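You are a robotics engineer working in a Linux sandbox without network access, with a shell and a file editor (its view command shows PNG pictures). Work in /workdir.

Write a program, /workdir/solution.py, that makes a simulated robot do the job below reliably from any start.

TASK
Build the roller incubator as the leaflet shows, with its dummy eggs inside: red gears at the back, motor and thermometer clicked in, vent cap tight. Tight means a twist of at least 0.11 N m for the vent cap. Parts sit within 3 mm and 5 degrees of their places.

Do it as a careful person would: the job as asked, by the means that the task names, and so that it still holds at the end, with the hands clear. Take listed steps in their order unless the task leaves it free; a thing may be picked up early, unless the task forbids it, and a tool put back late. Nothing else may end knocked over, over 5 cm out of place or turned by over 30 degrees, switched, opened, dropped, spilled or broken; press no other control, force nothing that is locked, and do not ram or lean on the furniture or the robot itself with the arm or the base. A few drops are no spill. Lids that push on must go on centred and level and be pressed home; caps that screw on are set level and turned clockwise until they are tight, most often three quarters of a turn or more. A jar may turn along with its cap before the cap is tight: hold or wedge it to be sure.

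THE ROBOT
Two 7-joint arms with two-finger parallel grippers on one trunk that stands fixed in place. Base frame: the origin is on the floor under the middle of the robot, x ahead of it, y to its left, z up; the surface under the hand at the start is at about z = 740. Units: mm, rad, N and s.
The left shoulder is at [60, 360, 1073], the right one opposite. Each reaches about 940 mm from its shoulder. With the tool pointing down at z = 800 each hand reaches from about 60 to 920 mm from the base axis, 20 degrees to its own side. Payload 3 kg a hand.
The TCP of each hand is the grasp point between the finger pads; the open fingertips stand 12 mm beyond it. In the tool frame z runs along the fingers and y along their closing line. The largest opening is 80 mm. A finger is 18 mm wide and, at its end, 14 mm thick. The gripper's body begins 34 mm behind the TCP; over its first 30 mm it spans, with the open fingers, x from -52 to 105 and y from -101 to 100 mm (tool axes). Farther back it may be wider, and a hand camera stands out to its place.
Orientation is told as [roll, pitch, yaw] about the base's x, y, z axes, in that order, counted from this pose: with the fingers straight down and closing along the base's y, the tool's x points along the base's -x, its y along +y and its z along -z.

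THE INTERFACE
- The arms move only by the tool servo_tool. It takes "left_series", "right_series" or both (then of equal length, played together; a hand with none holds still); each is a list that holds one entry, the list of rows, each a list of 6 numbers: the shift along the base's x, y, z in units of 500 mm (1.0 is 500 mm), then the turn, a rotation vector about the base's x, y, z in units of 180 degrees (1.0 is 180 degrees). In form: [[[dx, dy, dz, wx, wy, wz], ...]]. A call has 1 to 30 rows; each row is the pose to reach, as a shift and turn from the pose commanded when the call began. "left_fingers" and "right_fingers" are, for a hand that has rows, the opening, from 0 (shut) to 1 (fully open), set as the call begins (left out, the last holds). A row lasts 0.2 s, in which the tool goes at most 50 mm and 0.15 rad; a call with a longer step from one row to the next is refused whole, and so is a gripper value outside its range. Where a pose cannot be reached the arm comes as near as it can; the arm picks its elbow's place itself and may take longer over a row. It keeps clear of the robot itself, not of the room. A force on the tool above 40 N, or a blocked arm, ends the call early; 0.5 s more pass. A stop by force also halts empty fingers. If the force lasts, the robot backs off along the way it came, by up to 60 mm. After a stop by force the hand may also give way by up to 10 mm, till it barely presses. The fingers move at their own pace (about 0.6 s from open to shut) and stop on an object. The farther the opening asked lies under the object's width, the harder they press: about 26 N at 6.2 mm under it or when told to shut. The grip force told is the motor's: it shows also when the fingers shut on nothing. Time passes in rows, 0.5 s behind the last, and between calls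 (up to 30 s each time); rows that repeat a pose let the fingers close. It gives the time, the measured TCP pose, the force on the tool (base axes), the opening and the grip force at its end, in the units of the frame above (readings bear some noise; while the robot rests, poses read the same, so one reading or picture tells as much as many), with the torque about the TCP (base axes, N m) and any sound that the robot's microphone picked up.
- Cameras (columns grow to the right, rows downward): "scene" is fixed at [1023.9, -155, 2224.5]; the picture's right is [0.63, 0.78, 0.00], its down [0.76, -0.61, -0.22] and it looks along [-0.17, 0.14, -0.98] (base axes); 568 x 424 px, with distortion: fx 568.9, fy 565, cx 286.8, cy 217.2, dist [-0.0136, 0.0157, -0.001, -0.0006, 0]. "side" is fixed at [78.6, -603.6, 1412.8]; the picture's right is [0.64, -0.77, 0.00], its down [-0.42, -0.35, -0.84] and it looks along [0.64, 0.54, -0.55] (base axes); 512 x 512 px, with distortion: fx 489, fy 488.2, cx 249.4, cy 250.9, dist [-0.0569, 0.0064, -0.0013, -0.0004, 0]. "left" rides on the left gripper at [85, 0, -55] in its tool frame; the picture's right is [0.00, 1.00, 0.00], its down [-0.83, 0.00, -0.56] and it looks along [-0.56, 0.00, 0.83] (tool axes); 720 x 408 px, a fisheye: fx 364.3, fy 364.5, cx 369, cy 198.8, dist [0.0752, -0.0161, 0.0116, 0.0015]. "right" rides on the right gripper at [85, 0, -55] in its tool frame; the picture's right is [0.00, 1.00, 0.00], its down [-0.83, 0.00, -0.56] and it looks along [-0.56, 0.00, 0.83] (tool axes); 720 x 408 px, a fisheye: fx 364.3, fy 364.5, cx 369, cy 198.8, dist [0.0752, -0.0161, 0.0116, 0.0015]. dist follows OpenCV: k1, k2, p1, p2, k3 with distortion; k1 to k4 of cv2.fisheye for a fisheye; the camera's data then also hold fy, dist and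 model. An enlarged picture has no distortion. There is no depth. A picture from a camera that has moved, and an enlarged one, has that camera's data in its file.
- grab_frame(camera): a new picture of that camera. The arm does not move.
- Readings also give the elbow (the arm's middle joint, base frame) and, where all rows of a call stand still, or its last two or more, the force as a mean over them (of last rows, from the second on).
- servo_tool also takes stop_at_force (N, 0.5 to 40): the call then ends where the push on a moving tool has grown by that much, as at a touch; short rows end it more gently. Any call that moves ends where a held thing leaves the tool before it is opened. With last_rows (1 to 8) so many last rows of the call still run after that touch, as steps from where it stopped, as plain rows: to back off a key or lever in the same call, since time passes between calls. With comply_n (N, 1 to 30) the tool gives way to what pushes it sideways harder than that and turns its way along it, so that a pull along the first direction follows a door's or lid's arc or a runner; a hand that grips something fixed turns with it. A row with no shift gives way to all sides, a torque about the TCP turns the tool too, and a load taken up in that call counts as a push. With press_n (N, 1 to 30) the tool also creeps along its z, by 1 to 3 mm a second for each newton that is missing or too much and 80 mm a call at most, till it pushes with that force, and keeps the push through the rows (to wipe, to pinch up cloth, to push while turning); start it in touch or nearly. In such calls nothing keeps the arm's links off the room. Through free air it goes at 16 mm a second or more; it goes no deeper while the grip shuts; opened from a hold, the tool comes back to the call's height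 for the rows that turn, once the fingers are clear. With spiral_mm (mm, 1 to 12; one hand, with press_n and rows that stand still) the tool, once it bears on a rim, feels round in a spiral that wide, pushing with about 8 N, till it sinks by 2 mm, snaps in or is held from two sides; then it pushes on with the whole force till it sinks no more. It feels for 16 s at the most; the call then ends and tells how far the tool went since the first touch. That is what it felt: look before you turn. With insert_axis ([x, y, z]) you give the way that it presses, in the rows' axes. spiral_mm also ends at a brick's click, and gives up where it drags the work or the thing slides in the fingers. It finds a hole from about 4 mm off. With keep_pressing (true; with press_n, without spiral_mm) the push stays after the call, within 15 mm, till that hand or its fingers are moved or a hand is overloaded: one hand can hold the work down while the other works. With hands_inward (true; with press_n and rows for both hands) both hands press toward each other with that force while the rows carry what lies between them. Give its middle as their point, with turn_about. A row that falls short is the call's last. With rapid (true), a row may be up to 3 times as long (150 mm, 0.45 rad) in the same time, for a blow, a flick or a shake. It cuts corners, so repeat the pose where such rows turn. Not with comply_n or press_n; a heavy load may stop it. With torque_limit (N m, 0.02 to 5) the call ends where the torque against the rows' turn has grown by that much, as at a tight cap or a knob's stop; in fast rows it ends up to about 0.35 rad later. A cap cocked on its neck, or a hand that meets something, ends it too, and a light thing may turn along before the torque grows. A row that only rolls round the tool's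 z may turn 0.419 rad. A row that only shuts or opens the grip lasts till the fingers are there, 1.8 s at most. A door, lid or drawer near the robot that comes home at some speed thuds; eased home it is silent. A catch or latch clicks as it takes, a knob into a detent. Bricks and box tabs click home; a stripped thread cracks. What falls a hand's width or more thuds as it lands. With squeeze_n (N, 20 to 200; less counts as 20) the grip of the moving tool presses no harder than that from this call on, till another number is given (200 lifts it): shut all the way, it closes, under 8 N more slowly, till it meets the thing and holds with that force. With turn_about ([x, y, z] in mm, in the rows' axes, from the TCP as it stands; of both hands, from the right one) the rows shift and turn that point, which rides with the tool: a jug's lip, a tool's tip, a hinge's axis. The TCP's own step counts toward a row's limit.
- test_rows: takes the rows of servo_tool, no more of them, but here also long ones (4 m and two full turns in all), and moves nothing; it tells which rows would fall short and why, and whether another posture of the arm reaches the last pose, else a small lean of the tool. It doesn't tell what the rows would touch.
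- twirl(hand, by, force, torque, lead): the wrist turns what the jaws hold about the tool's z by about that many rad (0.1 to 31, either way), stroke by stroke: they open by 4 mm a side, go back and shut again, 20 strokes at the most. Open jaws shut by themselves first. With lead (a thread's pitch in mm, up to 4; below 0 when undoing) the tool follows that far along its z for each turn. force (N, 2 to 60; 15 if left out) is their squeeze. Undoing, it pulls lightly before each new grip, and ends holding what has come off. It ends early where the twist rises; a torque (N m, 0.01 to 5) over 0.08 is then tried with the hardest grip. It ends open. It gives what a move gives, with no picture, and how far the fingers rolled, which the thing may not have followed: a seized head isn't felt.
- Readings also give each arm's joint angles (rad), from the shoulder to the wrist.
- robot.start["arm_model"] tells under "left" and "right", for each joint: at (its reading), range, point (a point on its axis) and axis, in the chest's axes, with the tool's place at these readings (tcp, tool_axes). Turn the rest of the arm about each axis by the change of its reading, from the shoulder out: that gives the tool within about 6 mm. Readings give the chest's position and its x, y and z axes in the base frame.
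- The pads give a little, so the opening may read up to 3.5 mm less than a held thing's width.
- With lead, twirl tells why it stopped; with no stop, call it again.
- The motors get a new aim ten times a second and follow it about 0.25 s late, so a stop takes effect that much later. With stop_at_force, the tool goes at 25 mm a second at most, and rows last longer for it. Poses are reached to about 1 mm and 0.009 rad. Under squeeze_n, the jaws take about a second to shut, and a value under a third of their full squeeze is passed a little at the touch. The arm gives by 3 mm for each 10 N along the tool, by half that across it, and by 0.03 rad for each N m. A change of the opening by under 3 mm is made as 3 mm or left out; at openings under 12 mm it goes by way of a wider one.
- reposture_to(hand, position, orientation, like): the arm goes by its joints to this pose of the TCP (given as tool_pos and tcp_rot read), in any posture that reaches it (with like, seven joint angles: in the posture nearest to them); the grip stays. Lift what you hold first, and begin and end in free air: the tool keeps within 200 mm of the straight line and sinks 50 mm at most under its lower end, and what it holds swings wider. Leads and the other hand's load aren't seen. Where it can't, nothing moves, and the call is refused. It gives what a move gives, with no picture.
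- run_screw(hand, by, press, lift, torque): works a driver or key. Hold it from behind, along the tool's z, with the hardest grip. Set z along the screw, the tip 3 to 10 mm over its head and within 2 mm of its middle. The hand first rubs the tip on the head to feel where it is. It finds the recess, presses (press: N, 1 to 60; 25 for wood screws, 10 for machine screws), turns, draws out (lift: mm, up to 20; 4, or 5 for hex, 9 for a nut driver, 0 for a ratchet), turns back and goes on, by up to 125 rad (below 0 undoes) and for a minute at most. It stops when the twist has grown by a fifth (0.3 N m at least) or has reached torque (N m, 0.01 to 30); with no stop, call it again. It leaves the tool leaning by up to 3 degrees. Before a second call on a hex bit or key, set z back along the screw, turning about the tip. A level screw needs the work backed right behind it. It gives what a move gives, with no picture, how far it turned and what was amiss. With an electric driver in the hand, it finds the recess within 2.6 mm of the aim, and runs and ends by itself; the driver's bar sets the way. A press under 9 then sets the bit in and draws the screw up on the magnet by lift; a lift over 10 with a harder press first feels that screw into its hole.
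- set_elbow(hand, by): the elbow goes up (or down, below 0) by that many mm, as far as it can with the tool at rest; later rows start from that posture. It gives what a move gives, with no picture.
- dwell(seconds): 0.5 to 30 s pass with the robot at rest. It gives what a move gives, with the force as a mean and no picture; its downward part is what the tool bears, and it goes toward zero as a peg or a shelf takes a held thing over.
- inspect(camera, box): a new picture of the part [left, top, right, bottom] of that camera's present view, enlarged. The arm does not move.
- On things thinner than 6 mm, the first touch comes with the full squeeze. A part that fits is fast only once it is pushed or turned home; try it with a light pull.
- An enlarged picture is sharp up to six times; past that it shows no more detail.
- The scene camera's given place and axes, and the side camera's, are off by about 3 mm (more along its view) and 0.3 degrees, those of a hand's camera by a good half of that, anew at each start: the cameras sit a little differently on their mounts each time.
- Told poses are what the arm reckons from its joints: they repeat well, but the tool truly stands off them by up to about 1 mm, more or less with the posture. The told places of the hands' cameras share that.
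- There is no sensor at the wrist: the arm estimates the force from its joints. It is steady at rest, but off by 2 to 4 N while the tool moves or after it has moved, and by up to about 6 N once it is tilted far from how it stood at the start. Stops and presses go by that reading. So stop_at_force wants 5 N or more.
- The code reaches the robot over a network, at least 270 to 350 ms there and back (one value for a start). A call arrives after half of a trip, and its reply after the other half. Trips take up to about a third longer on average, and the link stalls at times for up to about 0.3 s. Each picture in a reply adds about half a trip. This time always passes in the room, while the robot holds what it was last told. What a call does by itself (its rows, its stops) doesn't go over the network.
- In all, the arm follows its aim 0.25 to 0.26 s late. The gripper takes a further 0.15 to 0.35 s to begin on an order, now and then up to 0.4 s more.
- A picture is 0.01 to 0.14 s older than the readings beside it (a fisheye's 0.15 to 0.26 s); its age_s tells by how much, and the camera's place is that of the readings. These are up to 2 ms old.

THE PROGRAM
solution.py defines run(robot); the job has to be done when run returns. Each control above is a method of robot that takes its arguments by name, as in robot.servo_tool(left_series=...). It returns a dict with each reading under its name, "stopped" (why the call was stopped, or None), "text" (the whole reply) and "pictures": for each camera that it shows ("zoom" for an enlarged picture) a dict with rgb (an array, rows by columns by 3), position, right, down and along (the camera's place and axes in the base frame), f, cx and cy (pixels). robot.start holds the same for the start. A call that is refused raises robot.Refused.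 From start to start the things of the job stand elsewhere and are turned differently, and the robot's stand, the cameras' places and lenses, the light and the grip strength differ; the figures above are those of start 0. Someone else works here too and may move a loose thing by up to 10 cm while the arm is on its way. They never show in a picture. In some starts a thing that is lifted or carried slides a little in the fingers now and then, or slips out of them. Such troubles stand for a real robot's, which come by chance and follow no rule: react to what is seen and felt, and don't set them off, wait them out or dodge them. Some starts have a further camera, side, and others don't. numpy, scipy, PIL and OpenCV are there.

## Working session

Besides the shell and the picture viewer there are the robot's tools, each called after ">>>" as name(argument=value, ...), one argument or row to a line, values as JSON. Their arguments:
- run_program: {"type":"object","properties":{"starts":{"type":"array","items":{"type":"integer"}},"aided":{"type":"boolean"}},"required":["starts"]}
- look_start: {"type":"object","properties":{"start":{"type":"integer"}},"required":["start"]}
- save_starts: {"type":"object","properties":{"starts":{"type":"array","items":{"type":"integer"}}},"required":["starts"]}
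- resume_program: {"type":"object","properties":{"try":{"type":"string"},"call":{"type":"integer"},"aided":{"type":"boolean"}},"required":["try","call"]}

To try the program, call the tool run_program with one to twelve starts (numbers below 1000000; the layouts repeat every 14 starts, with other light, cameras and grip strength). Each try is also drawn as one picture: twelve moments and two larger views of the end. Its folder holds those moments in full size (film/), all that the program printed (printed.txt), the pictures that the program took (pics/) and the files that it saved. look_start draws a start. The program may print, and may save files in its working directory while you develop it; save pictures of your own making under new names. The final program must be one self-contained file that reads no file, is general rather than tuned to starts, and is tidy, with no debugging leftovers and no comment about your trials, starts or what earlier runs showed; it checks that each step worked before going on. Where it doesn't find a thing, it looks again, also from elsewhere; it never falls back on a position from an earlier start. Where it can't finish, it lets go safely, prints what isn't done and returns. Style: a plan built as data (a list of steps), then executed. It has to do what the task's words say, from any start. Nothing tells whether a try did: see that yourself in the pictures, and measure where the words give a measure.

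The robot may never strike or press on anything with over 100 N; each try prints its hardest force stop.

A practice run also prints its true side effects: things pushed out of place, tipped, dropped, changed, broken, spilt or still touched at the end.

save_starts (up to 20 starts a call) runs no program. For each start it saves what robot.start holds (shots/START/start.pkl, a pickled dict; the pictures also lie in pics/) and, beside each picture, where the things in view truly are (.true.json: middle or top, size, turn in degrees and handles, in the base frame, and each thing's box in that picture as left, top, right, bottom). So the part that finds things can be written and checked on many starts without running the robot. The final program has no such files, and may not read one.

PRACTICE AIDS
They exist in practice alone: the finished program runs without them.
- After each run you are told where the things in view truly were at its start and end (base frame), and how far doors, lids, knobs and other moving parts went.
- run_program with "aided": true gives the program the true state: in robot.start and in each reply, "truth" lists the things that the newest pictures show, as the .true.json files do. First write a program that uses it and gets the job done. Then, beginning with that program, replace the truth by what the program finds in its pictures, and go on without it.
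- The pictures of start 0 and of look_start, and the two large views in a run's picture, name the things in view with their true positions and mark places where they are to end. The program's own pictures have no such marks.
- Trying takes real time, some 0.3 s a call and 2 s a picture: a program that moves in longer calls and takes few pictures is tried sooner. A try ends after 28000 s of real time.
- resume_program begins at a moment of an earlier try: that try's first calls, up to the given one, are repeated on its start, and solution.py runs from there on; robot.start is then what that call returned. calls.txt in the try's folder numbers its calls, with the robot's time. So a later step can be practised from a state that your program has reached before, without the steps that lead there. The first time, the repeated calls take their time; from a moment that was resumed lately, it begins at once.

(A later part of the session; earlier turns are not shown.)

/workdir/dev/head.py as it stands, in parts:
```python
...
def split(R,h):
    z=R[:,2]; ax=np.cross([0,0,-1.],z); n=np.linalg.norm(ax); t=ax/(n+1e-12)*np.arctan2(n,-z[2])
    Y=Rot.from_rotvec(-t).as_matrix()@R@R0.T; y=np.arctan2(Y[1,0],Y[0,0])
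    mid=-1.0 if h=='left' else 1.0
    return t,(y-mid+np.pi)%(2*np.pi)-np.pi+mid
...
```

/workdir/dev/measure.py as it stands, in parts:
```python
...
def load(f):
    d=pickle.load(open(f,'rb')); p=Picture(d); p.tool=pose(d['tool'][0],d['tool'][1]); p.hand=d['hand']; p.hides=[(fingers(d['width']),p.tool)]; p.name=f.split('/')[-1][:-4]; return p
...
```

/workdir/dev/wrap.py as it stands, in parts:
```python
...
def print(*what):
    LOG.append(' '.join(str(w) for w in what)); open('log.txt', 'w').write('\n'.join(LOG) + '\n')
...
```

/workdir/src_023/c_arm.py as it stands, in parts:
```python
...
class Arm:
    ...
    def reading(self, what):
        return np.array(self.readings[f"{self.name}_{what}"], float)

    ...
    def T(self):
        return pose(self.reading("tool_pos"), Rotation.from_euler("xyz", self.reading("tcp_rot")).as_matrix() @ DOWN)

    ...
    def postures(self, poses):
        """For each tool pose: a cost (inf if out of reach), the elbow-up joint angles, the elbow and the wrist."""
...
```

```bash
cd /workdir; sed -n 1,3p runs/024_start123/log.txt | cut -c1-200; sed -n 15,70p runs/024_start123/log.txt | cut -c1-200; grep "site" runs/024_start123/log.txt
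```

```text
== -2 call 0 t=0 real=0
  23 base 0.63 [763.9  -3.8 740.1]
  23 incubator cover [(0.83, array([835., 301.])), (0.54, array([846., 301.]))]
  23 early keeper bar DRAG0 l0 [-26.  97.]
  25   sees keeper bar 0.77 [-0.8 -0.7 -0. ] 0.3
  28   touch [ 0.3 -0.2  0.1] [-3.2  1.2  4. ]
  29   slid [-25.9  96.6   0. ] [-25.1  95.4   0.2] [ 0.1 -0.7  6. ]
  34   sees keeper bar 0.74 [-0.2  1.1 -0. ] 0.1
== 0 call 34 t=119 real=400
  34 move wick pot r-30>-30 w38 [5]
  38   sees wick pot 0.82 [-1.2 -0.5 -0. ] 0.0
  42   grip False [0.  0.3 0.3] 36.4 38 [1.9 1.2 0.8]
  49   in hand 149 0.64 [-0.2  0.   0.3] 0.0
  49    TRUE-est [-1.   0.3  1.1] yaw 81.0 tilt 1
  49   site 0.45 [ 0.2 -1.4  0.2]
  51   set [ 0.7  0.6 -0.9] [-1.7  0.1  1.9] 36.4
  56   left 0.72 [ 0.7 -1.  -0. ] [-0.5 -0.1  0. ]
  56    TRUE-est [ 0.2 -1.3 -0.1] yaw 81.0 tilt 0
== 1 call 56 t=171 real=453
  56 move water pan l10>10 w6 [4]
  59   sees water pan 0.7 [-1.2  1.  -0. ] 0.6
  63   grip False [-0.6  0.3  0.2] 5.0 6 [ 0.2 -0.2 -1.3]
INJECT water pan 67 [649.6 465.8 789.9] 0.0 False
Trying again, as the left arm was stopped: the held thing left the tool.
  78   flat [(0.74, array([649., 466., 740.])), (0.47, array([670., 488., 740.]))] askew [(0.76, array([649., 465., 742.])), (0.72, array([650., 467., 747.]))]
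  78 find water pan 0.74 [649.1 465.8 741.3] [0. 0. 1.]
  78    TRUE-est [-0.1 -0.8 -0.5] yaw 47.0 tilt 0
  78 move water pan l10>10 w6 [3]
  80   sees water pan 0.71 [ 0.5  0.7 -0. ] 0.1
  84   grip False [-0.  -0.5  0.3] 5.0 6 [-2.1  1.  -0.1]
  89   in hand 339 0.63 [0.1 0.  0.3] 0.0
  89    TRUE-est [-0.6  1.9  0.2] yaw -90.0 tilt 0
  89   site 0.48 [ 0.2 -2.3 -0.5]
  91   set [-0.  -0.6  5.4] [-0.6 -0.7 -2.3] 5.0
      #92 servo_tool: the left tool went since the first touch: [-1.4, -1.2, -0.1]
      #92 servo_tool stopped: stopped in row 3 (left hand): it sank and bears again, or is held from two sides [array([754.5,  19. , 805.1]), array([ 479.9, -399.3, 1099.6])]
  92   felt [-1.6 -1.4 -0.1] [-0.1 -0.6 -0.2] [-0.4  1.6  0.4]
  97   left 0.76 [ 0.  -3.9 -0.2] [-0.7 -0.8 -0.1]
  97    TRUE-est [-1.9 -2.2 -0.6] yaw -90.0 tilt 0
 104   left 0.72 [-1.6 -2.7  1.4] [ 0.2  2.4 -0.4]
 104    TRUE-est [-1.9 -2.2 -0.6] yaw -90.0 tilt 0
Trying again, as the water pan does not sit right.
 111   flat [(0.72, array([754.,  19., 780.]))] askew [(0.83, array([754.,  19., 787.])), (0.74, array([754.,  20., 782.]))]
 111 find water pan 0.72 [754.   19.3 781.5] [-0.  0.  1.]
 111    TRUE-est [ 0.   0.7 -0.6] yaw -90.0 tilt 0
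 111 move water pan l0>0 w6 [4]
 114   sees water pan 0.73 [ 1.9 -0.8 -0. ] 0.2
 118   grip False [ 0.1 -0.1  0.4] 5.0 6 [-1.   0.7  0.1]
 122   in hand 385 0.7 [-0.   0.   0.3] 0.0
 122    TRUE-est [0.2 2.4 0.1] yaw -90.0 tilt 0
 122   site 0.47 [ 0.2 -2.2 -0.6]
 124   set [-0.3 -0.1  0.4] [-0.7  0.6 -0.1] 5.0
 129   left 0.75 [ 1.3 -1.9  0. ] [-0.9 -1.2  0.3]
 129    TRUE-est [ 0.1 -0.2 -0.6] yaw -90.0 tilt 0
== 2 call 129 t=360 real=666
 129 move turning motor r0>0 w44 [10] via [ 765. -540.]
 132   sees turning motor 0.87 [ 0. -0. -0.] 0.8
 136   grip False [ 0.4 -0.2  0.5] 44.0 44 [1.1 0.9 0.7]
INJECT turning motor 140 [ 805.2 -467.3  791.5] 0.0 False
  49   site 0.45 [ 0.2 -1.4  0.2]
  89   site 0.48 [ 0.2 -2.3 -0.5]
 122   site 0.47 [ 0.2 -2.2 -0.6]
 203   site 0.51 [ 0.2 -1.8  0.4]
 222   site 0.49 [ 0.  -0.4  0.2]
 240   site 0.54 [ 0.2 -0.4  0.2]
 258   site 0.55 [-0.1 -0.3  0.2]
 294   site 0.28 [-1.5  0.5  0.3]
 301   site 0.27 [-1.3  0.3  0.1]
 321   site 0.33 [-1.1 -1.8 -0.2]
 365   site 0.12 [1.2 0.  0. ]
 385   site 0.27 [-1.  -0.1  0.1]
 404   site 0.36 [-0.  -0.1  0. ]
 421   site 0.39 [ 0.4 -0.4  0. ]
 440   site 0.0 [0. 0. 0.]
 477   site 0.72 [0.7 0.1 0.2]
 512   site 0.75 [-1.5  0.2 -0.1]
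```

```bash
cd /workdir; sed -n 58,95p runs/024_start112/log.txt | cut -c1-220
```

```text
== 2 call 125 t=312 real=560
 125 move turning motor r35>-55 w44 [6]
 128   sees turning motor 0.81 [ 1.3  0.1 -0. ] 0.3
 132   grip False [ 0.2  0.1 -0. ] 43.9 44 [-0.8 -0.5  1.1]
INJECT turning motor 137 [ 872.5 -376.4  826.2] 0.0 False
Trying again, as the right arm was stopped: the held thing left the tool.
 149 find turning motor 0.76 [ 879.7 -364.4  757. ] [-0.8  0.6  0. ]
 149    TRUE-est [-0.3 -0.3  0. ] yaw 147.0 tilt 90
 149 move turning motor r-20>-20 w44 [12] via [ 765. -480.]
 151   sees turning motor 0.82 [-0.1 -0.4 -0. ] 0.2
 155   grip False [-0.4  0.2  0.4] 43.9 44 [-1.3  0.7  0. ]
 159   in hand 112 0.61 [0. 0. 0.] 0.0
 159    TRUE-est [0.  0.3 0.1] yaw 69.0 tilt 90
 161   set [0.8 0.  0.2] [-2.9  0.6  5.3] 43.9
 166   sees turning motor 0.85 [ 0.2  0.5 -0. ] 0.2
 166 move turning motor r-50>40 w44 [6]
 168   sees turning motor 0.82 [-0. -0. -0.] 0.2
 172   grip False [-0.8 -0.3  0.4] 43.9 44 [-0.6  0.6 -0.4]
 177   in hand 97 0.38 [5.6 0.  6.6] 0.0
 177    TRUE-est [-0.6 17.1  6.4] yaw -91.0 tilt 7
 177   site 0.45 [-0.1 -1.   0.6]
 179   set [ 0.6 -1.1 11.5] [-1.2 -1.1  1.2] 42.9
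      #180 servo_tool: the right tool went since the first touch: [-3.6, -11.0, -15.5]
      #180 servo_tool stopped: stopped in row 3 (right hand): it sank and bears again, or is held from two sides [array([ 480. ,  399.8, 1099.9]), array([804.9, -72.2, 820.4])]
 180   felt [ -2.7 -11.8  -4.3] [ 3.5 -1.6 -2.9] [-0.2 -0.1 -0.1]
      #181 servo_tool: the right tool went since the first touch: [2.2, -3.3, 0.6]
      #181 servo_tool stopped: stopped in row 3 (right hand): the held thing left the tool [array([ 479.8,  399.6, 1100.2]), array([807.7, -77.9, 818.6])]
 181   press [  0.1 -17.5  -6.1] [ 3.6 -1.9 -3.2] [-1.1 -3.2  3.5]
      #182 servo_tool: the right tool went since the first touch: [-2.9, -6.1, -6.7]
      #182 servo_tool stopped: stopped in row 3 (right hand): it sank and bears again, or is held from two sides [array([ 479.9,  399.7, 1100.1]), array([802. , -80. , 798.3])]
 182   press [ -5.6 -19.6 -26.4] [ 2.7 -0.9  1. ] [-2.3 -1.6  4.5]
      #183 servo_tool: the right tool went since the first touch: [-11.6, -0.2, -0.2]
 183   press [-16.9 -19.9 -26.5] [ 2.8 -1.5  0.9] [ 7.1 -1.9  8.5]
 190   push [ 2.   0.8 -2.5] [-1.3  2.7 20.9]
 195   left 0.46 [-0.3 -3.9 -0.1] [0.  0.  0.1]
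 195    TRUE-est [-14.8  -8.3   5. ] yaw -142.0 tilt 90
 202   left 0.42 [ 2.1 -0.2 -2.8] [-1.1 -5.  -1.8]
 202    TRUE-est [-14.8  -8.3   5. ] yaw -142.0 tilt 90
```

```bash
cd /workdir; grep -n -A45 "== 10 " runs/024_start120/log.txt | cut -c1-220 | head -28; echo; echo "#### 117"; grep -A70 "== 13 " runs/024_start117/log.txt | cut -c1-200 | head -60
```

```text
189:== 10 call 421 t=992 real=1302
190- 421 move dummy egg l20>20 w38 [5]
191- 423   sees dummy egg 0.79 [-0.5  0.4 -0. ] 0.3
192- 427   grip False [0.5 0.2 0.2] 36.4 38 [0.4 0.3 2.1]
193-INJECT dummy egg 432 [ 670.9 -118.   814.1] 0.0 False
194-Trying again, as the left arm was stopped: the held thing left the tool.
195- 444   flat [(0.39, array([ 667., -112.,  766.])), (0.26, array([578., -75., 759.]))] askew [(0.43, array([ 653., -115.,  770.])), (0.35, array([ 757., -206.,  791.]))]
196- 444 find dummy egg 0.39 [ 667.  -111.9  765.5] [-0. -0.  1.]
197- 454 leads [(0.0, array([810., 576.])), (0.0, array([808., 556.])), (0.0, array([1004.,  664.]))] []
198- 464 leads [(0.0, array([810., 572.])), (0.0, array([808., 478.])), (0.0, array([808., 542.]))] []
199-Traceback (most recent call last):
200-  File "solution.py", line 1237, in travel
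201-    self.glide(arm, target, load, opening)
202-    ~~~~~~~~~~^^^^^^^^^^^^^^^^^^^^^^^^^^^^
203-  File "solution.py", line 1262, in glide
204-    arm.go(*min(ways, key=lambda way: way[0])[1], target, opening=opening)
205-    ~~~~~~^^^^^^^^^^^^^^^^^^^^^^^^^^^^^^^^^^^^^^^^^^^^^^^^^^^^^^^^^^^^^^^^
206-  File "solution.py", line 491, in go
207-    raise Trouble(f"the {self.name} arm was stopped: {reply['stopped']}")
208-<run_path>.Trouble: the left arm was stopped: the held thing left the tool
209-
210-During handling of the above exception, another exception occurred:
211-
212-Traceback (most recent call last):
213-  File "solution.py", line 1657, in fit
214-    self.make(*found, step)
215-    ~~~~~~~~~^^^^^^^^^^^^^^
216-  File "solution.py", line 1596, in make

#### 117
== 13 call 474 t=1028 real=1328
 474 move stem thermometer l-55>32 w5 [13] via [760. 426.]
 477   sees stem thermometer 0.9 [-0.6 -0.1  0. ] 0.0
 481   grip False [ 0.4  0.1 -1. ] 4.4 5 [ 1.8 -1.7  1. ]
 487    TRUE-est [ 0.3  0.2 -0.6] yaw -180.0 tilt 93
 489   set [ 0.9 -0.3 -0.1] [1.5 0.6 0.9] 4.4
 494   sees stem thermometer 0.77 [ 0.9 -0.3  0. ] 0.2
 494 move stem thermometer l-53>40 w32 [6]
 496   sees stem thermometer 0.7 [-0.5 -0.2 -0. ] 0.0
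 500   grip False [-0.2  0.9  0.1] 30.4 32 [1.2 0.  1.5]
INJECT stem thermometer 505 [759.8 398.  809.2] 0.0 False
Trying again, as the left arm was stopped: the held thing left the tool.
      #506 servo_tool: hardest press of base, trunk or arm so far: 36 N
      #507 servo_tool: hardest press of base, trunk or arm so far: 36 N
      #508 servo_tool: hardest press of base, trunk or arm so far: 36 N
      #509 servo_tool: hardest press of base, trunk or arm so far: 36 N
      #510 servo_tool: hardest press of base, trunk or arm so far: 36 N
      #511 servo_tool: hardest press of base, trunk or arm so far: 36 N
      #513 servo_tool: hardest press of base, trunk or arm so far: 36 N
      #514 servo_tool: hardest press of base, trunk or arm so far: 36 N
      #516 servo_tool: hardest press of base, trunk or arm so far: 36 N
 517 find stem thermometer 0.84 [762.4 367.4 746.5] [ 0. -0. -1.]
 517    TRUE-est [ 0.6 -0.4  0.5] yaw -177.0 tilt 180
 517 move stem thermometer l-55>32 w5 [13] via [760. 426.]
      #518 servo_tool: hardest press of base, trunk or arm so far: 36 N
 519   sees stem thermometer 0.9 [-0.5  0.   0. ] 0.0
      #520 servo_tool: hardest press of base, trunk or arm so far: 36 N
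      #521 servo_tool: hardest press of base, trunk or arm so far: 36 N
      #522 servo_tool: hardest press of base, trunk or arm so far: 36 N
      #523 servo_tool: hardest press of base, trunk or arm so far: 36 N
 523   grip False [ 0.  -0.4 -0.7] 3.9 5 [ 1.9 -1.2 -0.1]
      #525 servo_tool: hardest press of base, trunk or arm so far: 36 N
      #526 servo_tool: hardest press of base, trunk or arm so far: 36 N
      #527 servo_tool: hardest press of base, trunk or arm so far: 36 N
      #528 servo_tool: hardest press of base, trunk or arm so far: 36 N
 529    TRUE-est [ 0.4  0.1 -1. ] yaw -2.0 tilt 94
      #530 servo_tool: hardest press of base, trunk or arm so far: 36 N
      #531 servo_tool: hardest press of base, trunk or arm so far: 36 N
 531   set [ 0.5 -0.6  0.4] [ 1.8 -1.2 -1.5] 3.9
      #532 servo_tool: hardest press of base, trunk or arm so far: 36 N
      #533 servo_tool: hardest press of base, trunk or arm so far: 36 N
      #534 servo_tool: hardest press of base, trunk or arm so far: 36 N
      #535 servo_tool: hardest press of base, trunk or arm so far: 36 N
 536   sees stem thermometer 0.78 [ 2.6  0.2 -0. ] 0.0
 536 move stem thermometer l-53>40 w32 [6]
      #537 servo_tool: the left forearm leant on something, up to 14 N
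      #537 servo_tool: hardest press of base, trunk or arm so far: 36 N
      #537 servo_tool stopped: stopped in row 18 (left hand): the arm was blocked [array([762.9, 419.4, 832.3]), array([ 480.1, -399.8, 1099.8])]
Trying again, as the left arm was stopped: stopped in row 18 (left hand): the arm was blocked; the commanded pose is now the measured one.
      #538 servo_tool: the left forearm leant on something, up to 5 N
      #538 servo_tool: hardest press of base, trunk or arm so far: 36 N
      #540 servo_tool: hardest press of base, trunk or arm so far: 36 N
      #542 servo_tool: hardest press of base, trunk or arm so far: 36 N
 543   flat [(0.73, array([762., 426., 756.])), (0.53, array([762., 412., 756.]))] askew [(0.73, array([762., 426., 756.])), (0.6, array([684., 349., 792.]))]
 543 find stem thermometer 0.73 [762.2 420.  756. ] [ 0.  -1.  -0.1]
 543    TRUE-est [ 1.  -1.  -0.7] yaw -1.0 tilt 93
 543 move stem thermometer l-43>50 w32 [7]
      #544 servo_tool: hardest press of base, trunk or arm so far: 36 N
      #545 servo_tool: hardest press of base, trunk or arm so far: 36 N
 546   sees stem thermometer 0.7 [-0.1 -0.7 -0. ] 0.1
```

```bash
cd /workdir; grep -A40 "INJECT egg roller" runs/024_start119/log.txt | cut -c1-200 | head -70; cat dev/tr.py | head -80; cat dev/show.py
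```

```text
INJECT egg roller 114 [ 813.9 -150.6  816.1] 0.0 False
Trying again, as the right arm was stopped: the held thing left the tool.
 126   flat [(0.25, array([ 824., -141.,  764.])), (0.16, array([ 754., -257.,  755.]))] askew [(0.7, array([ 829., -200.,  771.])), (0.48, array([ 838., -140.,  764.]))]
 126 find egg roller 0.65 [ 828.6 -200.3  771. ] [ 0.2 -0.   1. ]
 126    TRUE-est [ 0.4  0.3 -0. ] yaw 92.0 tilt 100
 126 move egg roller r10>10 w24 [5]
 129   sees egg roller 0.71 [ 1.2 -2.  -0. ] 0.0
 133   grip False [ 0.1 -0.2  0.8] 23.0 24 [0.1 1.1 1.1]
 138   in hand 77 0.46 [0. 0. 0.] 0.0
 138    TRUE-est [-0.6  0.1 -0.2] yaw -90.0 tilt 90
 138   site 0.5 [ 0.5  0.3 -0. ]
 140   set [-0.5 -0.4  0. ] [ 0.  -0.2  1.1] 23.0
 145   left 0.75 [-0.4  0.5 -0.1] [ 0.   0.5 -0.2]
 145    TRUE-est [0.3 0.4 0. ] yaw -90.0 tilt 90
== 4 call 145 t=387 real=673
 145 move egg roller r10>10 w24 [10]
 147   sees egg roller 0.72 [ 1.  -0.3 -0. ] 0.1
 151   grip False [-0.1  0.6  0.6] 23.0 24 [ 0.2  0.3 -0.7]
 156   in hand 102 0.42 [0. 0. 0.] -0.4
 156    TRUE-est [-0.2 -0.  -0.5] yaw -90.0 tilt 90
 156   site 0.48 [0.5 0.1 0.1]
 158   set [ 0.7 -0.3  1. ] [-0.7  1.   0.7] 23.0
 163   left 0.72 [ 1.1  0.8 -0. ] [ 0.   0.5 -0.2]
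 163    TRUE-est [1.2 0.4 0. ] yaw -90.0 tilt 90
== 5 call 163 t=421 real=710
 169   flat [(0.66, array([ 829., -199.,  771.]))] askew [(0.69, array([ 829., -199.,  771.])), (0.38, array([ 816., -209.,  787.]))]
 169 find egg roller 0.66 [ 828.8 -199.4  771. ] [ 0.2 -0.   1. ]
 169    TRUE-est [ 0.2 -0.6 -0. ] yaw 92.0 tilt 100
 176   flat [(0.68, array([ 839., -226.,  764.])), (0.22, array([ 890., -110.,  755.]))] askew [(0.68, array([ 839., -226.,  764.])), (0.42, array([ 836., -226.,  783.]))]
 176 find egg roller 0.68 [ 838.8 -226.1  764. ] [-0.  0.  1.]
 176    TRUE-est [0.2 0.1 0. ] yaw -95.0 tilt 90
 184   flat [(0.66, array([ 829., -200.,  771.])), (0.19, array([904., -67., 755.]))] askew [(0.67, array([ 829., -200.,  771.])), (0.5, array([ 830., -198.,  758.]))]
 184 find egg roller 0.66 [ 828.6 -199.5  771. ] [ 0.2 -0.   1. ]
 184    TRUE-est [ 0.4 -0.5 -0. ] yaw 92.0 tilt 100
 191   flat [(0.67, array([ 839., -226.,  764.])), (0.23, array([ 890., -110.,  755.]))] askew [(0.69, array([ 839., -226.,  764.])), (0.41, array([ 831., -224.,  811.]))]
 191 find egg roller 0.67 [ 839.  -225.9  764. ] [ 0. -0.  1.]
 191    TRUE-est [ 0.  -0.1  0. ] yaw -95.0 tilt 90
Traceback (most recent call last):
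  File "solution.py", line 1805, in run
    h.survey() if k == -2 else h.fetch_early(PLAN) if k == -1 else h.fit(PLAN[k])
                                                                   ~~~~~^^^^^^^^^
import json,pickle,glob,time,sys
exec(''.join(open(f).read() for f in sorted(glob.glob('/workdir/src/*.py'))))
np.set_printoptions(precision=2,suppress=True,linewidth=200)
def true_things(t):
    out=[]
    for o in t:
        c=np.array(o['centre'],float); y=o['yaw']*DEG; n=o['name']; tl=o.get('tilt',0); g=np.r_[c[:2],TABLE]
        if 'pan' in n: out.append((PAN,pose(g,Z*(y+math.pi/2))))
        if 'pot' in n: out.append((POT,pose(g)))
        if 'bar' in n: out.append((BAR,pose(g+Z*6,Z*(y+math.pi/2))))
        if 'dummy' in n: out.append((EGG,pose(c,Z*(y+math.pi/2))))
        if 'roller' in n and 'rack' not in n: out.append((ROLLER,pose(c,Z*(y+math.pi/2))))
        if 'cover' in n: out.append((COVER,pose(g,Z*(y+math.pi/2))))
        if 'motor' in n: out.append((MOTOR,pose(g,Z*(y+math.pi/2))@lying(17,X*90*DEG,24)))
        if 'vent cap' in n: out.append((CAP,pose(g)))
        if 'stem' in n and tl>170: out.append((THERMOMETER,pose(g)@THERMOMETER.rests[0]))
        if 'stand' in n: out.append((STAND,pose(g)))
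    return out
def truth(s):
    seen={}
    for f in glob.glob(f'/workdir/shots/{s%14}/pics/*.true.json')+glob.glob(f'/workdir/shots/{s%14+14}/pics/*.true.json'):
        t=json.load(open(f)); t=t if isinstance(t,list) else t['things']
        for o in t: seen[(o['name'],tuple(np.round(np.array(o['centre'])/4)))]=o
    out=[]
    for o in seen.values():
        if not any(q['name']==o['name'] and np.linalg.norm(np.subtract(q['centre'],o['centre']))<8 for q in out): out.append(o)
    return out
def survey(s):
    d=pickle.load(open(f'/workdir/shots/{s}/start.pkl','rb')); arms=[Arm(None,d,h) for h in('left','right')]; P=[]
    for q in pickle.load(open(f'/workdir/runs/010_start{s}/survey.pkl','rb')):
        p=Picture(q,[(finger_shadow(q['width']),q['tool'])]); p.tool=q['tool']; p.arm=arms[q['hand']=='right']; p.tag=q['tag']; P.append(p)
    return arms,P
def draw(p,bodies,k=2,step=2,cols=((255,0,255),(0,255,255),(0,255,0))):
    im=cv2.resize(p.rgb[:,:,::-1],None,fx=k,fy=k,interpolation=cv2.INTER_CUBIC)
    for i,(S,T) in enumerate(bodies):
        e=outline(p,S,T,step,[b for b in bodies if b[1] is not T])
        for u,v in p.project(apply(T,e.points)): cv2.circle(im,(int(((u+.5)*k-.5)*16),int(((v+.5)*k-.5)*16)),12,cols[0],-1,cv2.LINE_AA,4)
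    return im
BASE_Y={9:-5,11:-5,3:95,7:95,8:145}
def true_world(s):
    t=truth(s); W=[Thing(BASE,pose((763,BASE_Y.get(s%14,45),TABLE)))]+[Thing(k,T) for k,T in true_things(t)]
    for o in t:
        if 'stem' in o['name'] and o['tilt']<170:
            W.append(Thing(THERMOMETER,pose((*o['centre'][:2],o['centre'][2]-16),Z*{0:1.95,1:-1.05}[s%14])@lying(16,X*90*DEG,-7.5)))
    for part,holder in((ROLLER,RACK),(EGG,CRADLE)):
        Q=[w for w in W if w.kind is part]; c=np.array([w.T[:3,3] for w in Q]); d=c[c[:,1].argmax()]-c[c[:,1].argmin()]
        H=pose((*c.mean(0)[:2],TABLE),Z*math.atan2(-d[0],d[1])); W.append(Thing(holder,H))
        for i,w in enumerate(sorted(Q,key=lambda w:w.T[1,3])): w.T=H@holder.seats[i][1]@HALF_TURN[part is ROLLER and i==1]
    return W
def true_ground(s):
    import os
    if os.path.exists(f'/workdir/runs/010_start{s}'):
        arms,P=survey(s); return ground_map(P,true_world(s))
    g=np.full(MAP_HIGH-MAP_LOW,TALL,np.float32); y=BASE_Y.get(s%14,45)+780
    g[:,y-675:y+690]=np.nan; g[255:,y-610:y+625]=TABLE; g[670:,y-190:y+240]=np.minimum(TALL,TABLE+30+4*np.arange(180))[:,None]
    return g
GOALS=[(POT,(-45,-92,40)),(PAN,(-8,26,40)),(MOTOR,(45,-92,40))]+[(ROLLER,(0,y,78)) for y in SLOTS]+[(BAR,(68,26,91)),(BAR,(-68,26,91))]+[(EGG,p) for p in((-30.5,70,99.8),(24.3,26,99.8),(-30.5,-18,99.8))]+[(COVER,(0,0,40)),(THERMOMETER,(0,-92,138)),(CAP,(0,92,134))]
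def why(R,arms,kind,T,tag='',limit=14):
    tools=(T@np.array(kind.turns)@np.array([g.T for g in kind.grips])[:,None]); out=[]
    for gi,g in enumerate(kind.grips):
        for t in tools[gi]:
            if abs(t[2,1])>0.2 or t[2,2]>-math.cos(STEEPEST): continue
            f=R.clearance(t[None],finger_points(g.width,2.5),2)[0]; h=R.clearance(t[None],HAND,5)[0]
            for a in arms:
                c,q,el,wr=a.postures(t[None]); L=R.above(np.array([t[:3,3]-207*t[:3,2],wr[0],(2*wr[0]+el[0])/3]),45).min()-75
                d=np.linalg.norm(wr[0]-a.shoulder)
                out.append((int(f<=1)+int(h<=3)+int(L<0)+int(not np.isfinite(c[0])),d,f"{a.name[0]} g{gi} at{g.T[:3,3].round()} lean{math.copysign(math.acos(min(1,-t[2,2])),-t[2,0])/DEG:.0f} yaw{a.lean_and_yaw(t)[1]/DEG:.0f} fing{f:.1f} hand{h:.1f} link{L:.0f} ik{c[0]:.1f} d{d:.0f} q7 {q[0,6]:.1f}"))
    print(tag,kind.name,T[:3,3]); [print('   ',o[2]) for o in sorted(out,key=lambda o:o[0]+max(o[1]-712,0)/30)[:limit]]
def setup(s,done=0):
    d=pickle.load(open(f'/workdir/shots/{s}/start.pkl','rb')); arms=[Arm(None,d,h) for h in('left','right')]
    W=true_world(s)
    for kind,p in GOALS[:done]:
        w=[w for w in W if w.kind is kind and not w.done][0]; w.T=W[0].T@pose(p); w.done=True
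    return arms,W,true_ground(s)
KINDS = {k.name: k for k in (POT, PAN, MOTOR, ROLLER, BAR, EGG, COVER, THERMOMETER, CAP, BASE, RACK, CRADLE, STAND)}
_looks={}
def shot(run,n):
    "picture of call n of a run, with the things as believed then"
    run=glob.glob(f'/workdir/runs/{run}*')[0]
    if run not in _looks: _looks[run]=pickle.load(open(run+'/looks.pkl','rb'))
exec(open('/workdir/dev/tr.py').read())
# show.py run cols zoom n1 n2 ... (n with r suffix: raw)
run,cols,k=sys.argv[1],int(sys.argv[2]),float(sys.argv[3]); ims=[]
for n in sys.argv[4:]:
    p,W=shot(run,int(n.strip('r'))); B=[(w.kind.solids,p.tool@w.held if getattr(w,'held',None) is not None else w.T) for w in W]
    im=draw(p,[] if 'r' in n else B,k,3); cv2.putText(im,n,(4,20),0,0.7,(0,255,255),2); ims.append(im)
while len(ims)%cols: ims.append(ims[0]*0)
cv2.imwrite('/tmp/s.png',np.vstack([np.hstack(ims[i:i+cols]) for i in range(0,len(ims),cols)]))
```

```bash
cd /workdir; grep -l "hardest press\|leant" runs/*/log.txt; grep -h "leant\|blocked" runs/024_start117/log.txt | cut -c1-200; grep -v "hardest press" runs/024_start117/log.txt | grep -A90 " 543 move" | cut -c1-170 | grep -v "sees\|TRUE\|flat" | head -50; grep -n "50[0-9]" runs/024_start117/calls.txt | head -12 | cut -c1-200
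```

```text
runs/024_start117/log.txt
      #537 servo_tool: the left forearm leant on something, up to 14 N
      #537 servo_tool stopped: stopped in row 18 (left hand): the arm was blocked [array([762.9, 419.4, 832.3]), array([ 480.1, -399.8, 1099.8])]
Trying again, as the left arm was stopped: stopped in row 18 (left hand): the arm was blocked; the commanded pose is now the measured one.
      #538 servo_tool: the left forearm leant on something, up to 5 N
      #548 servo_tool: the left forearm leant on something, up to 15 N
      #548 servo_tool stopped: stopped in row 3 (left hand): the arm was blocked [array([762.6, 417.3, 795.2]), array([ 480.3, -399.6, 1099.7])]
      #549 servo_tool: the left forearm leant on something, up to 29 N
      #549 servo_tool stopped: stopped in row 1 (left hand): the arm was blocked (forearm on something outside) [array([762.4, 420.1, 786.8]), array([ 479.9, -399.8, 1099.7])]
      #550 servo_tool: the left forearm leant on something, up to 11 N
      #551 servo_tool: the left forearm leant on something, up to 9 N
      #561 servo_tool: the left forearm leant on something, up to 11 N
      #561 servo_tool stopped: stopped in row 12 (left hand): the arm was blocked (forearm on something outside) [array([762.8, 417.9, 831.6]), array([ 480.1, -399.9, 1099.6])]
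Trying again, as the left arm was stopped: stopped in row 12 (left hand): the arm was blocked (forearm on something outside); the commanded pose is now the measured one.
      #573 servo_tool: the left forearm leant on something, up to 36 N
      #573 servo_tool stopped: stopped in row 2 (left hand): the arm was blocked [array([761.6, 418. , 788.6]), array([ 480.1, -399.8, 1099.6])]
      #574 servo_tool: the left forearm leant on something, up to 28 N
      #574 servo_tool stopped: stopped in row 2 (left hand): the arm was blocked (forearm on something outside) [array([761.9, 420.2, 761.9]), array([ 480.2, -399.7, 1099.6])]
      #575 servo_tool: the left forearm leant on something, up to 5 N
 543 move stem thermometer l-43>50 w32 [7]
      #548 servo_tool: the left forearm leant on something, up to 15 N
      #548 servo_tool stopped: stopped in row 3 (left hand): the arm was blocked [array([762.6, 417.3, 795.2]), array([ 480.3, -399.6, 1099.7])]
      #549 servo_tool: the left forearm leant on something, up to 29 N
      #549 servo_tool stopped: stopped in row 1 (left hand): the arm was blocked (forearm on something outside) [array([762.4, 420.1, 786.8]), array([ 479.9, -399.8, 1099
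Trying again, as the fingers met something on their way to the stem thermometer.
      #550 servo_tool: the left forearm leant on something, up to 11 N
      #551 servo_tool: the left forearm leant on something, up to 9 N
 559 find stem thermometer 0.73 [762.3 419.7 756. ] [ 0.  -1.  -0.1]
 559 move stem thermometer l-53>40 w32 [10]
      #561 servo_tool: the left forearm leant on something, up to 11 N
      #561 servo_tool stopped: stopped in row 12 (left hand): the arm was blocked (forearm on something outside) [array([762.8, 417.9, 831.6]), array([ 480.1, -399.9, 109
Trying again, as the left arm was stopped: stopped in row 12 (left hand): the arm was blocked (forearm on something outside); the commanded pose is now the measured one.
 568 find stem thermometer 0.75 [762.3 419.9 756. ] [ 0.  -1.  -0.1]
 568 move stem thermometer l-43>50 w32 [11]
      #573 servo_tool: the left forearm leant on something, up to 36 N
      #573 servo_tool stopped: stopped in row 2 (left hand): the arm was blocked [array([761.6, 418. , 788.6]), array([ 480.1, -399.8, 1099.6])]
      #574 servo_tool: the left forearm leant on something, up to 28 N
      #574 servo_tool stopped: stopped in row 2 (left hand): the arm was blocked (forearm on something outside) [array([761.9, 420.2, 761.9]), array([ 480.2, -399.7, 1099
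Trying again, as the fingers met something on their way to the stem thermometer.
      #575 servo_tool: the left forearm leant on something, up to 5 N
 584 find stem thermometer 0.73 [762.1 419.8 756. ] [ 0.  -1.  -0.1]
 584 move stem thermometer l-3>-3 w32 [11] via [762. 426.]
 591   grip False [ 0.1 -0.1 -0.3] 30.4 32 [-1.  -0.4  1.5]
 595   in hand 88 0.43 [0. 0. 0.] 0.0
 597   set [ 0.2 -0.1  0.1] [ 0.5 -0.3  4.6] 30.4
 602 move stem thermometer l3>3 w32 [11] via [763. 426.]
 609   grip False [-0.4 -0.3 -0.1] 30.4 32 [1.8 0.6 1.7]
 613   in hand 65 0.49 [0. 0. 0.] 0.0
 615   set [ 0.9  0.2 -0.1] [0.1 0.5 1.4] 30.4
 620 move stem thermometer l3>3 w32 [11] via [763. 426.]
 626   grip False [-0.2 -0.2  0.2] 30.7 32 [0.8 0.2 0.7]
 630   in hand 69 0.47 [-0.   0.  -0.7] 0.0
 632   set [-0.3 -0.   0.6] [1.5 0.  0.6] 30.4
 637 move stem thermometer l3>3 w32 [11] via [763. 426.]
 643   grip False [-0.1  0.2 -0.1] 30.4 32 [ 0.7  1.3 -1.6]
 647   in hand 65 0.5 [0. 0. 0.] 0.0
 649   set [ 0.5 -0.5  0. ] [-0.5  1.3  0.4] 30.4
 654 move stem thermometer l3>3 w32 [11] via [763. 426.]
 660   grip False [ 0.3 -0.2 -0.3] 30.4 32 [-0.7  1.1 -0.4]
 664   in hand 68 0.47 [0. 0. 0.] 0.0
 666   set [0.7 0.9 0. ] [0.9 0.2 0.5] 30.4
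 671 move stem thermometer l3>3 w32 [11] via [763. 426.]
 677   grip False [-0.3  0.6  1. ] 30.4 32 [-0.1 -0.1 -0.6]
 681   in hand 67 0.52 [0. 0. 0.] 0.0
 683   set [-0.3 -0.1 -0.3] [0.  1.1 5.2] 30.4
 688 move stem thermometer l3>3 w32 [11] via [763. 426.]
 694   grip False [-0.2  0.6 -0.1] 30.7 32 [ 0.9  0.6 -0.4]
 698   in hand 70 0.47 [-0.   0.  -0.3] 0.0
 700   set [0.1 0.2 0.1] [ 0.6 -0.3  2.7] 30.4
211:211 501.1 s servo_tool
212:212 502.5 s servo_tool
213:213 504.1 s servo_tool
214:214 504.4 s grab_frame
215:215 508.6 s servo_tool
216:216 508.9 s grab_frame
500:500 1080.4 s servo_tool
501:501 1080.7 s grab_frame
502:502 1082.5 s servo_tool
503:503 1084.5 s servo_tool
504:504 1085.7 s servo_tool
505:505 1087.3 s servo_tool
```

```bash
cd /workdir; ls runs/024_start117 runs/024_start117/film; cat runs/024_start117/printed.txt | tail -8 | cut -c1-200
```

```text
runs/024_start117:
calls.txt
film
film.png
log.txt
looks.pkl
pics
printed.txt
solution.py
state-1.pkl
state-2.pkl
state0.pkl
state1.pkl
state10.pkl
state11.pkl
state12.pkl
state13.pkl
state2.pkl
state3.pkl
state4.pkl
state5.pkl
state6.pkl
state7.pkl
state8.pkl
state9.pkl

runs/024_start117/film:
00_0s.png
01_56s.png
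02_115s.png
03_179s.png
04_261s.png
05_361s.png
06_475s.png
07_650s.png
08_901s.png
09_1184s.png
10_1314s.png
11_1491s.png
INJECT egg roller 184 [ 822.1 -299.7  813. ] 0.0 False
INJECT incubator cover 397 [927.  457.4 872.1] 0.0 False
INJECT stem thermometer 505 [759.8 398.  809.2] 0.0 False
Trying again, as the left arm was stopped: stopped in row 18 (left hand): the arm was blocked; the commanded p
Trying again, as the fingers met something on their way to the stem thermometer.
Trying again, as the left arm was stopped: stopped in row 12 (left hand): the arm was blocked (forearm on some
Trying again, as the fingers met something on their way to the stem thermometer.
FAILED 13 705 Trouble('the stem thermometer did not get to its place')
```

View /workdir/runs/024_start117/film.png

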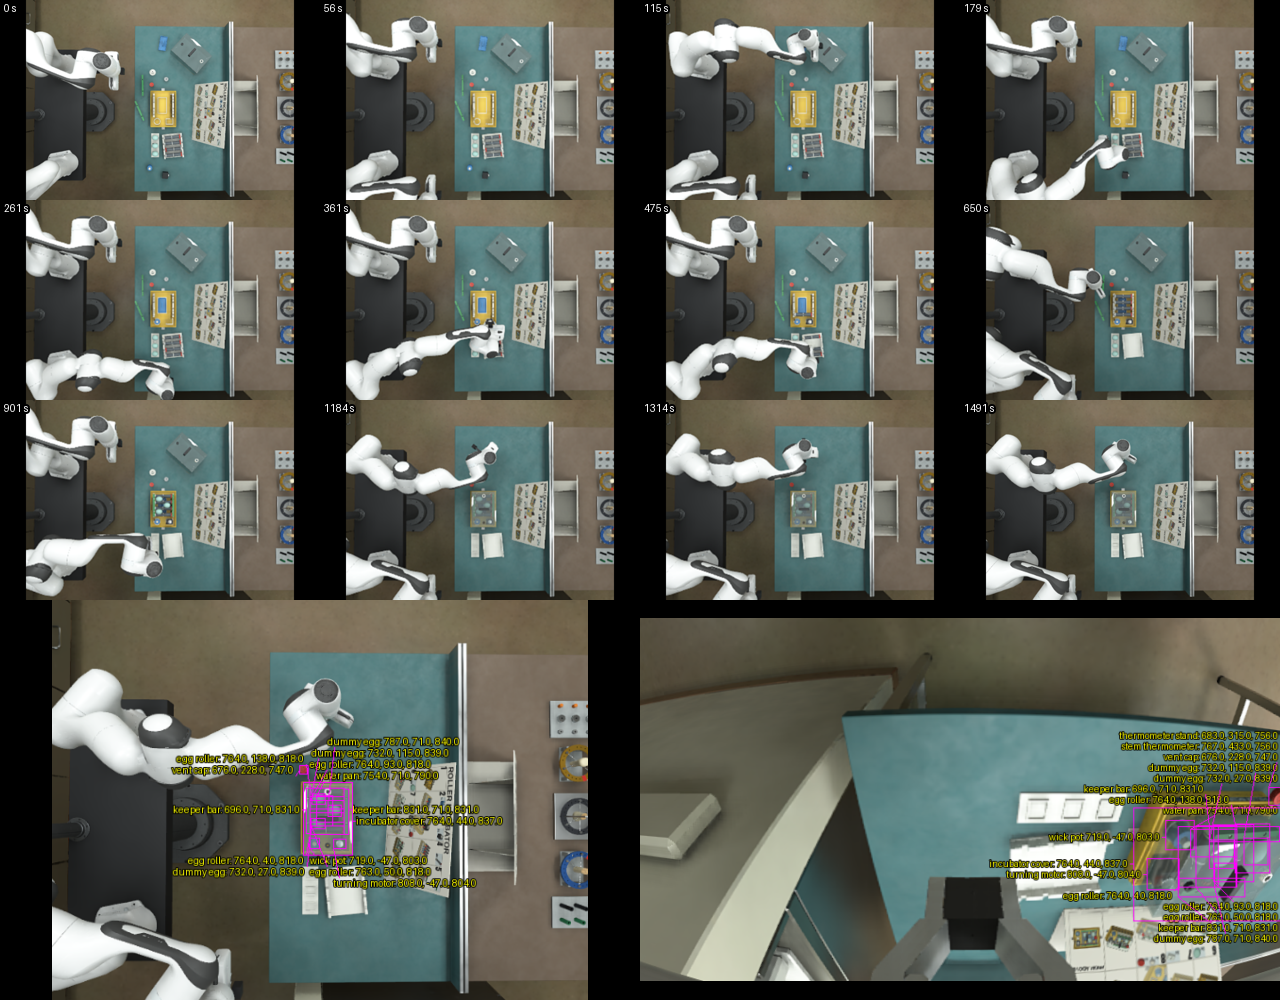

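```bash
cd /workdir; sed -n 78,110p dev/tr.py; cat dev/mk.sh dev/build.sh dev/mkstate.py; cat dev/dry.py
```

```text
    "picture of call n of a run, with the things as believed then"
    run=glob.glob(f'/workdir/runs/{run}*')[0]
    if run not in _looks: _looks[run]=pickle.load(open(run+'/looks.pkl','rb'))
    L=_looks[run][n]; d=L['state']; arms=[Arm(None,d['readings'],h) for h in('left','right')]
    for a,m in zip(arms,d['mounts']): a.mount=m
    a=arms[L['hand']=='right']; F=sorted((f[:-4] for f in glob.glob(run+'/pics/*.png') if '/000_' not in f),key=lambda f:int(f.split('/')[-1].split('_')[0])); f=F[len(F)-len(_looks[run])+list(_looks[run]).index(n)]
    data=json.load(open(f+'.json')); data['rgb']=cv2.imread(f+'.png')[:,:,::-1]
    p=Picture(data,[(finger_shadow(a.width),a.T)]); p.tool,p.arm=a.T,a; p.T=a.camera(p,a.mount); W=[]
    for k,T,v in d['things']: W.append(Thing(KINDS[k],T)); vars(W[-1]).update(v)
    p.truth=L.get('truth'); return p,W
def run_survey(run):
    "a run's survey pictures, calibrated, and the base's pose"
    shot(run,min(pickle.load(open(glob.glob(f'/workdir/runs/{run}*')[0]+'/looks.pkl','rb')))); L=_looks[glob.glob(f'/workdir/runs/{run}*')[0]]
    ns=[n for n in L if not L[n]['state']['things']]; P=[shot(run,n)[0] for n in ns]
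    arms=[Arm(None,L[ns[0]]['state']['readings'],h) for h in('left','right')]
    for p in P: p.arm=arms[p.arm.name=='right']
    base=calibrate(arms,P,sightings(P[:4],BASE,SEARCH_LOW,SEARCH_HIGH,count=2)[0].T)
    return arms,P,base.T
def mapim(h):
    im=cv2.applyColorMap(np.uint8(np.clip((np.nan_to_num(h,nan=TABLE)-TABLE)/280,0,1)**.5*255),cv2.COLORMAP_TURBO); im[np.isnan(h)]=255
    return np.ascontiguousarray(im[::-2,::-2])
def load_state(f):
    d=pickle.load(open(f,'rb')); h=Handler.__new__(Handler); h.readings=d['readings']; h.robot=None
    h.arms=[Arm(None,h.readings,n) for n in('left','right')]; h.things=[]
    for n,T,v in d['things']: h.things.append(Thing(KINDS[n],T)); h.things[-1].done=v['done']
    h.ground=np.kron(d['ground'],np.ones((5,5),np.float32)); return h
def describe(thing, move):
    def lean(T):
        return round(math.copysign(math.acos(min(1, -T[2, 2])), -T[2, 0]) / DEG)
    if isinstance(move, Drag):
        return f"DRAG{move.opening:.0f} {move.arm.name[0]}{lean(move.tool)} {move.way[:2].round()}"
    return f"{move.arm.name[0]}{lean(thing.T @ move.pick @ move.grip.T)}>{lean(move.put @ move.grip.T)} w{move.grip.width}" \
        f" [{move.cost:.0f}]" + ("" if move.last else f" via {move.put[:2, 3].round()}")
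#!/bin/bash
# mk.sh [state.pkl]: development build, optionally resuming from a saved state
cd /workdir; cat src/*.py dev/wrap.py > solution.py
if [ -n "$1" ]; then sed -i "s#^RESUME = None#RESUME = '/workdir/$1'#" solution.py; python3 -c "import pickle;print('call',pickle.load(open('$1','rb'))['n'])"; fi
python3 -m py_compile solution.py
if [ -n "$INJ" ]; then sed -i "s#^INJECT = {}#INJECT = dict($INJ)#" solution.py; fi
#!/bin/bash
# the final form: src/*.py without the development notes
cd /workdir; cat src/*.py | sed -E '/^ *note\(.*\)$/d' > solution.py; python3 -m py_compile solution.py && wc -l solution.py; grep -n "note(" solution.py
"mkstate.py RUN CALL K [oldbar]: a state to resume from, out of the look at that call"
exec(open('/workdir/dev/tr.py').read())
run,n,k=sys.argv[1],int(sys.argv[2]),int(sys.argv[3])
d=pickle.load(open(f'/workdir/runs/{run}/looks.pkl','rb'))[n]['state']
d.update(ground=pickle.load(open(f'/workdir/runs/{run}/state{k}.pkl','rb'))['ground'],n=n,next=k)
d['things']=[(a,T@pose(Z*6) if 'bar' in a and len(sys.argv)>4 else T,v) for a,T,v in d['things']]
pickle.dump(d,open('/workdir/dev/state.pkl','wb'))
print([(a,T[:3,3].round(),v['done']) for a,T,v in d['things'] if 'bar' in a or 'egg' in a and 'dummy' in a])
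exec(open('/workdir/dev/tr.py').read())
def note(*w):
    global line
    line+=' | '+('E ' if w[0]=='early' else '')+w[1].kind.name.split()[-1][:3]+' '+describe(*w[1:])+(f'z{w[2].grip.T[2,3]:.0f}' if w[1].kind is BAR and isinstance(w[2],Hop) else '')
class Dry(Handler):
    def __init__(s,k): s.arms,s.things,s.ground=setup(k)
    def pick(s,t,h): return True
    def set_down(s,t,h): t.T=h.put
    def install(s,t,h,step): t.T=h.put; t.done=True
    def find(s,*a): pass
    def slide(s,t,d): t.T=shifted(t.T,d.way)
for s in map(int,sys.argv[1:]):
    line=f'{s}:'; t0=time.time(); h=Dry(s); h.fetch_early(PLAN)
    for st in PLAN:
        try: h.fit(st)
        except Trouble as e:
            line+=f' | FAIL {st.kind.name}'; t=[t for t in h.of(st.kind) if not t.done][0]; t.T=h.goal(st); t.done=True
    import re
    line=re.sub(r' w[\d.]+| \[[0-8]\]|\.(?=[ \]])','',line); line=re.sub(r'([lr])(-?\d+)>\2(?!\d)',r'\1\2',line); line=re.sub(r' via \[[^\]]*\]',' via',line)
    print(line,f'{time.time()-t0:.0f}s',flush=True)
```

```bash
cd /workdir; export OMP_NUM_THREADS=1 OPENBLAS_NUM_THREADS=1; cat > dev/t_elbow.py <<'E'
exec(open('/workdir/dev/tr.py').read())
np.set_printoptions(precision=1,suppress=True)
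for run in sys.argv[1:]:
  for f in sorted(glob.glob(f'/workdir/runs/{run}*/looks.pkl')):
    L=pickle.load(open(f,'rb')); out=[]
    for n,l in L.items():
        r=l['state']['readings']; a=Arm(None,r,l['hand']); c,q,el,wr=a.postures(a.T[None]); e=a.reading('elbow')
        low=e[2]-el[0,2]
        if low<-120 or '-v' in sys.argv: out.append(f"{n}{l['hand'][0]}:{e[2]:.0f}/{el[0,2]:.0f}")
    print(f.split('/')[-2],len(L),' '.join(out))
E
python3 dev/t_elbow.py 023 024
```

```text
023_start100 83 
023_start101 148 127r:1169/1290 533l:1079/1251 538l:1064/1203 543l:1137/1263
023_start102 87 
023_start103 86 
023_start104 87 
023_start105 75 
023_start106 115 
023_start107 81 
023_start108 99 
023_start109 93 
023_start110 95 
023_start111 83 339r:1156/1281 346r:1187/1314 357r:1132/1262
024_start112 75 
024_start113 107 
024_start114 98 
024_start115 124 
024_start116 110 
024_start117 163 114r:1062/1225 119r:1047/1192 138r:1083/1225 143r:1050/1194
024_start118 107 434l:1100/1269 439l:1062/1224 444l:1114/1241
024_start119 51 
024_start120 102 
024_start121 102 
024_start122 30 
024_start123 116 
```

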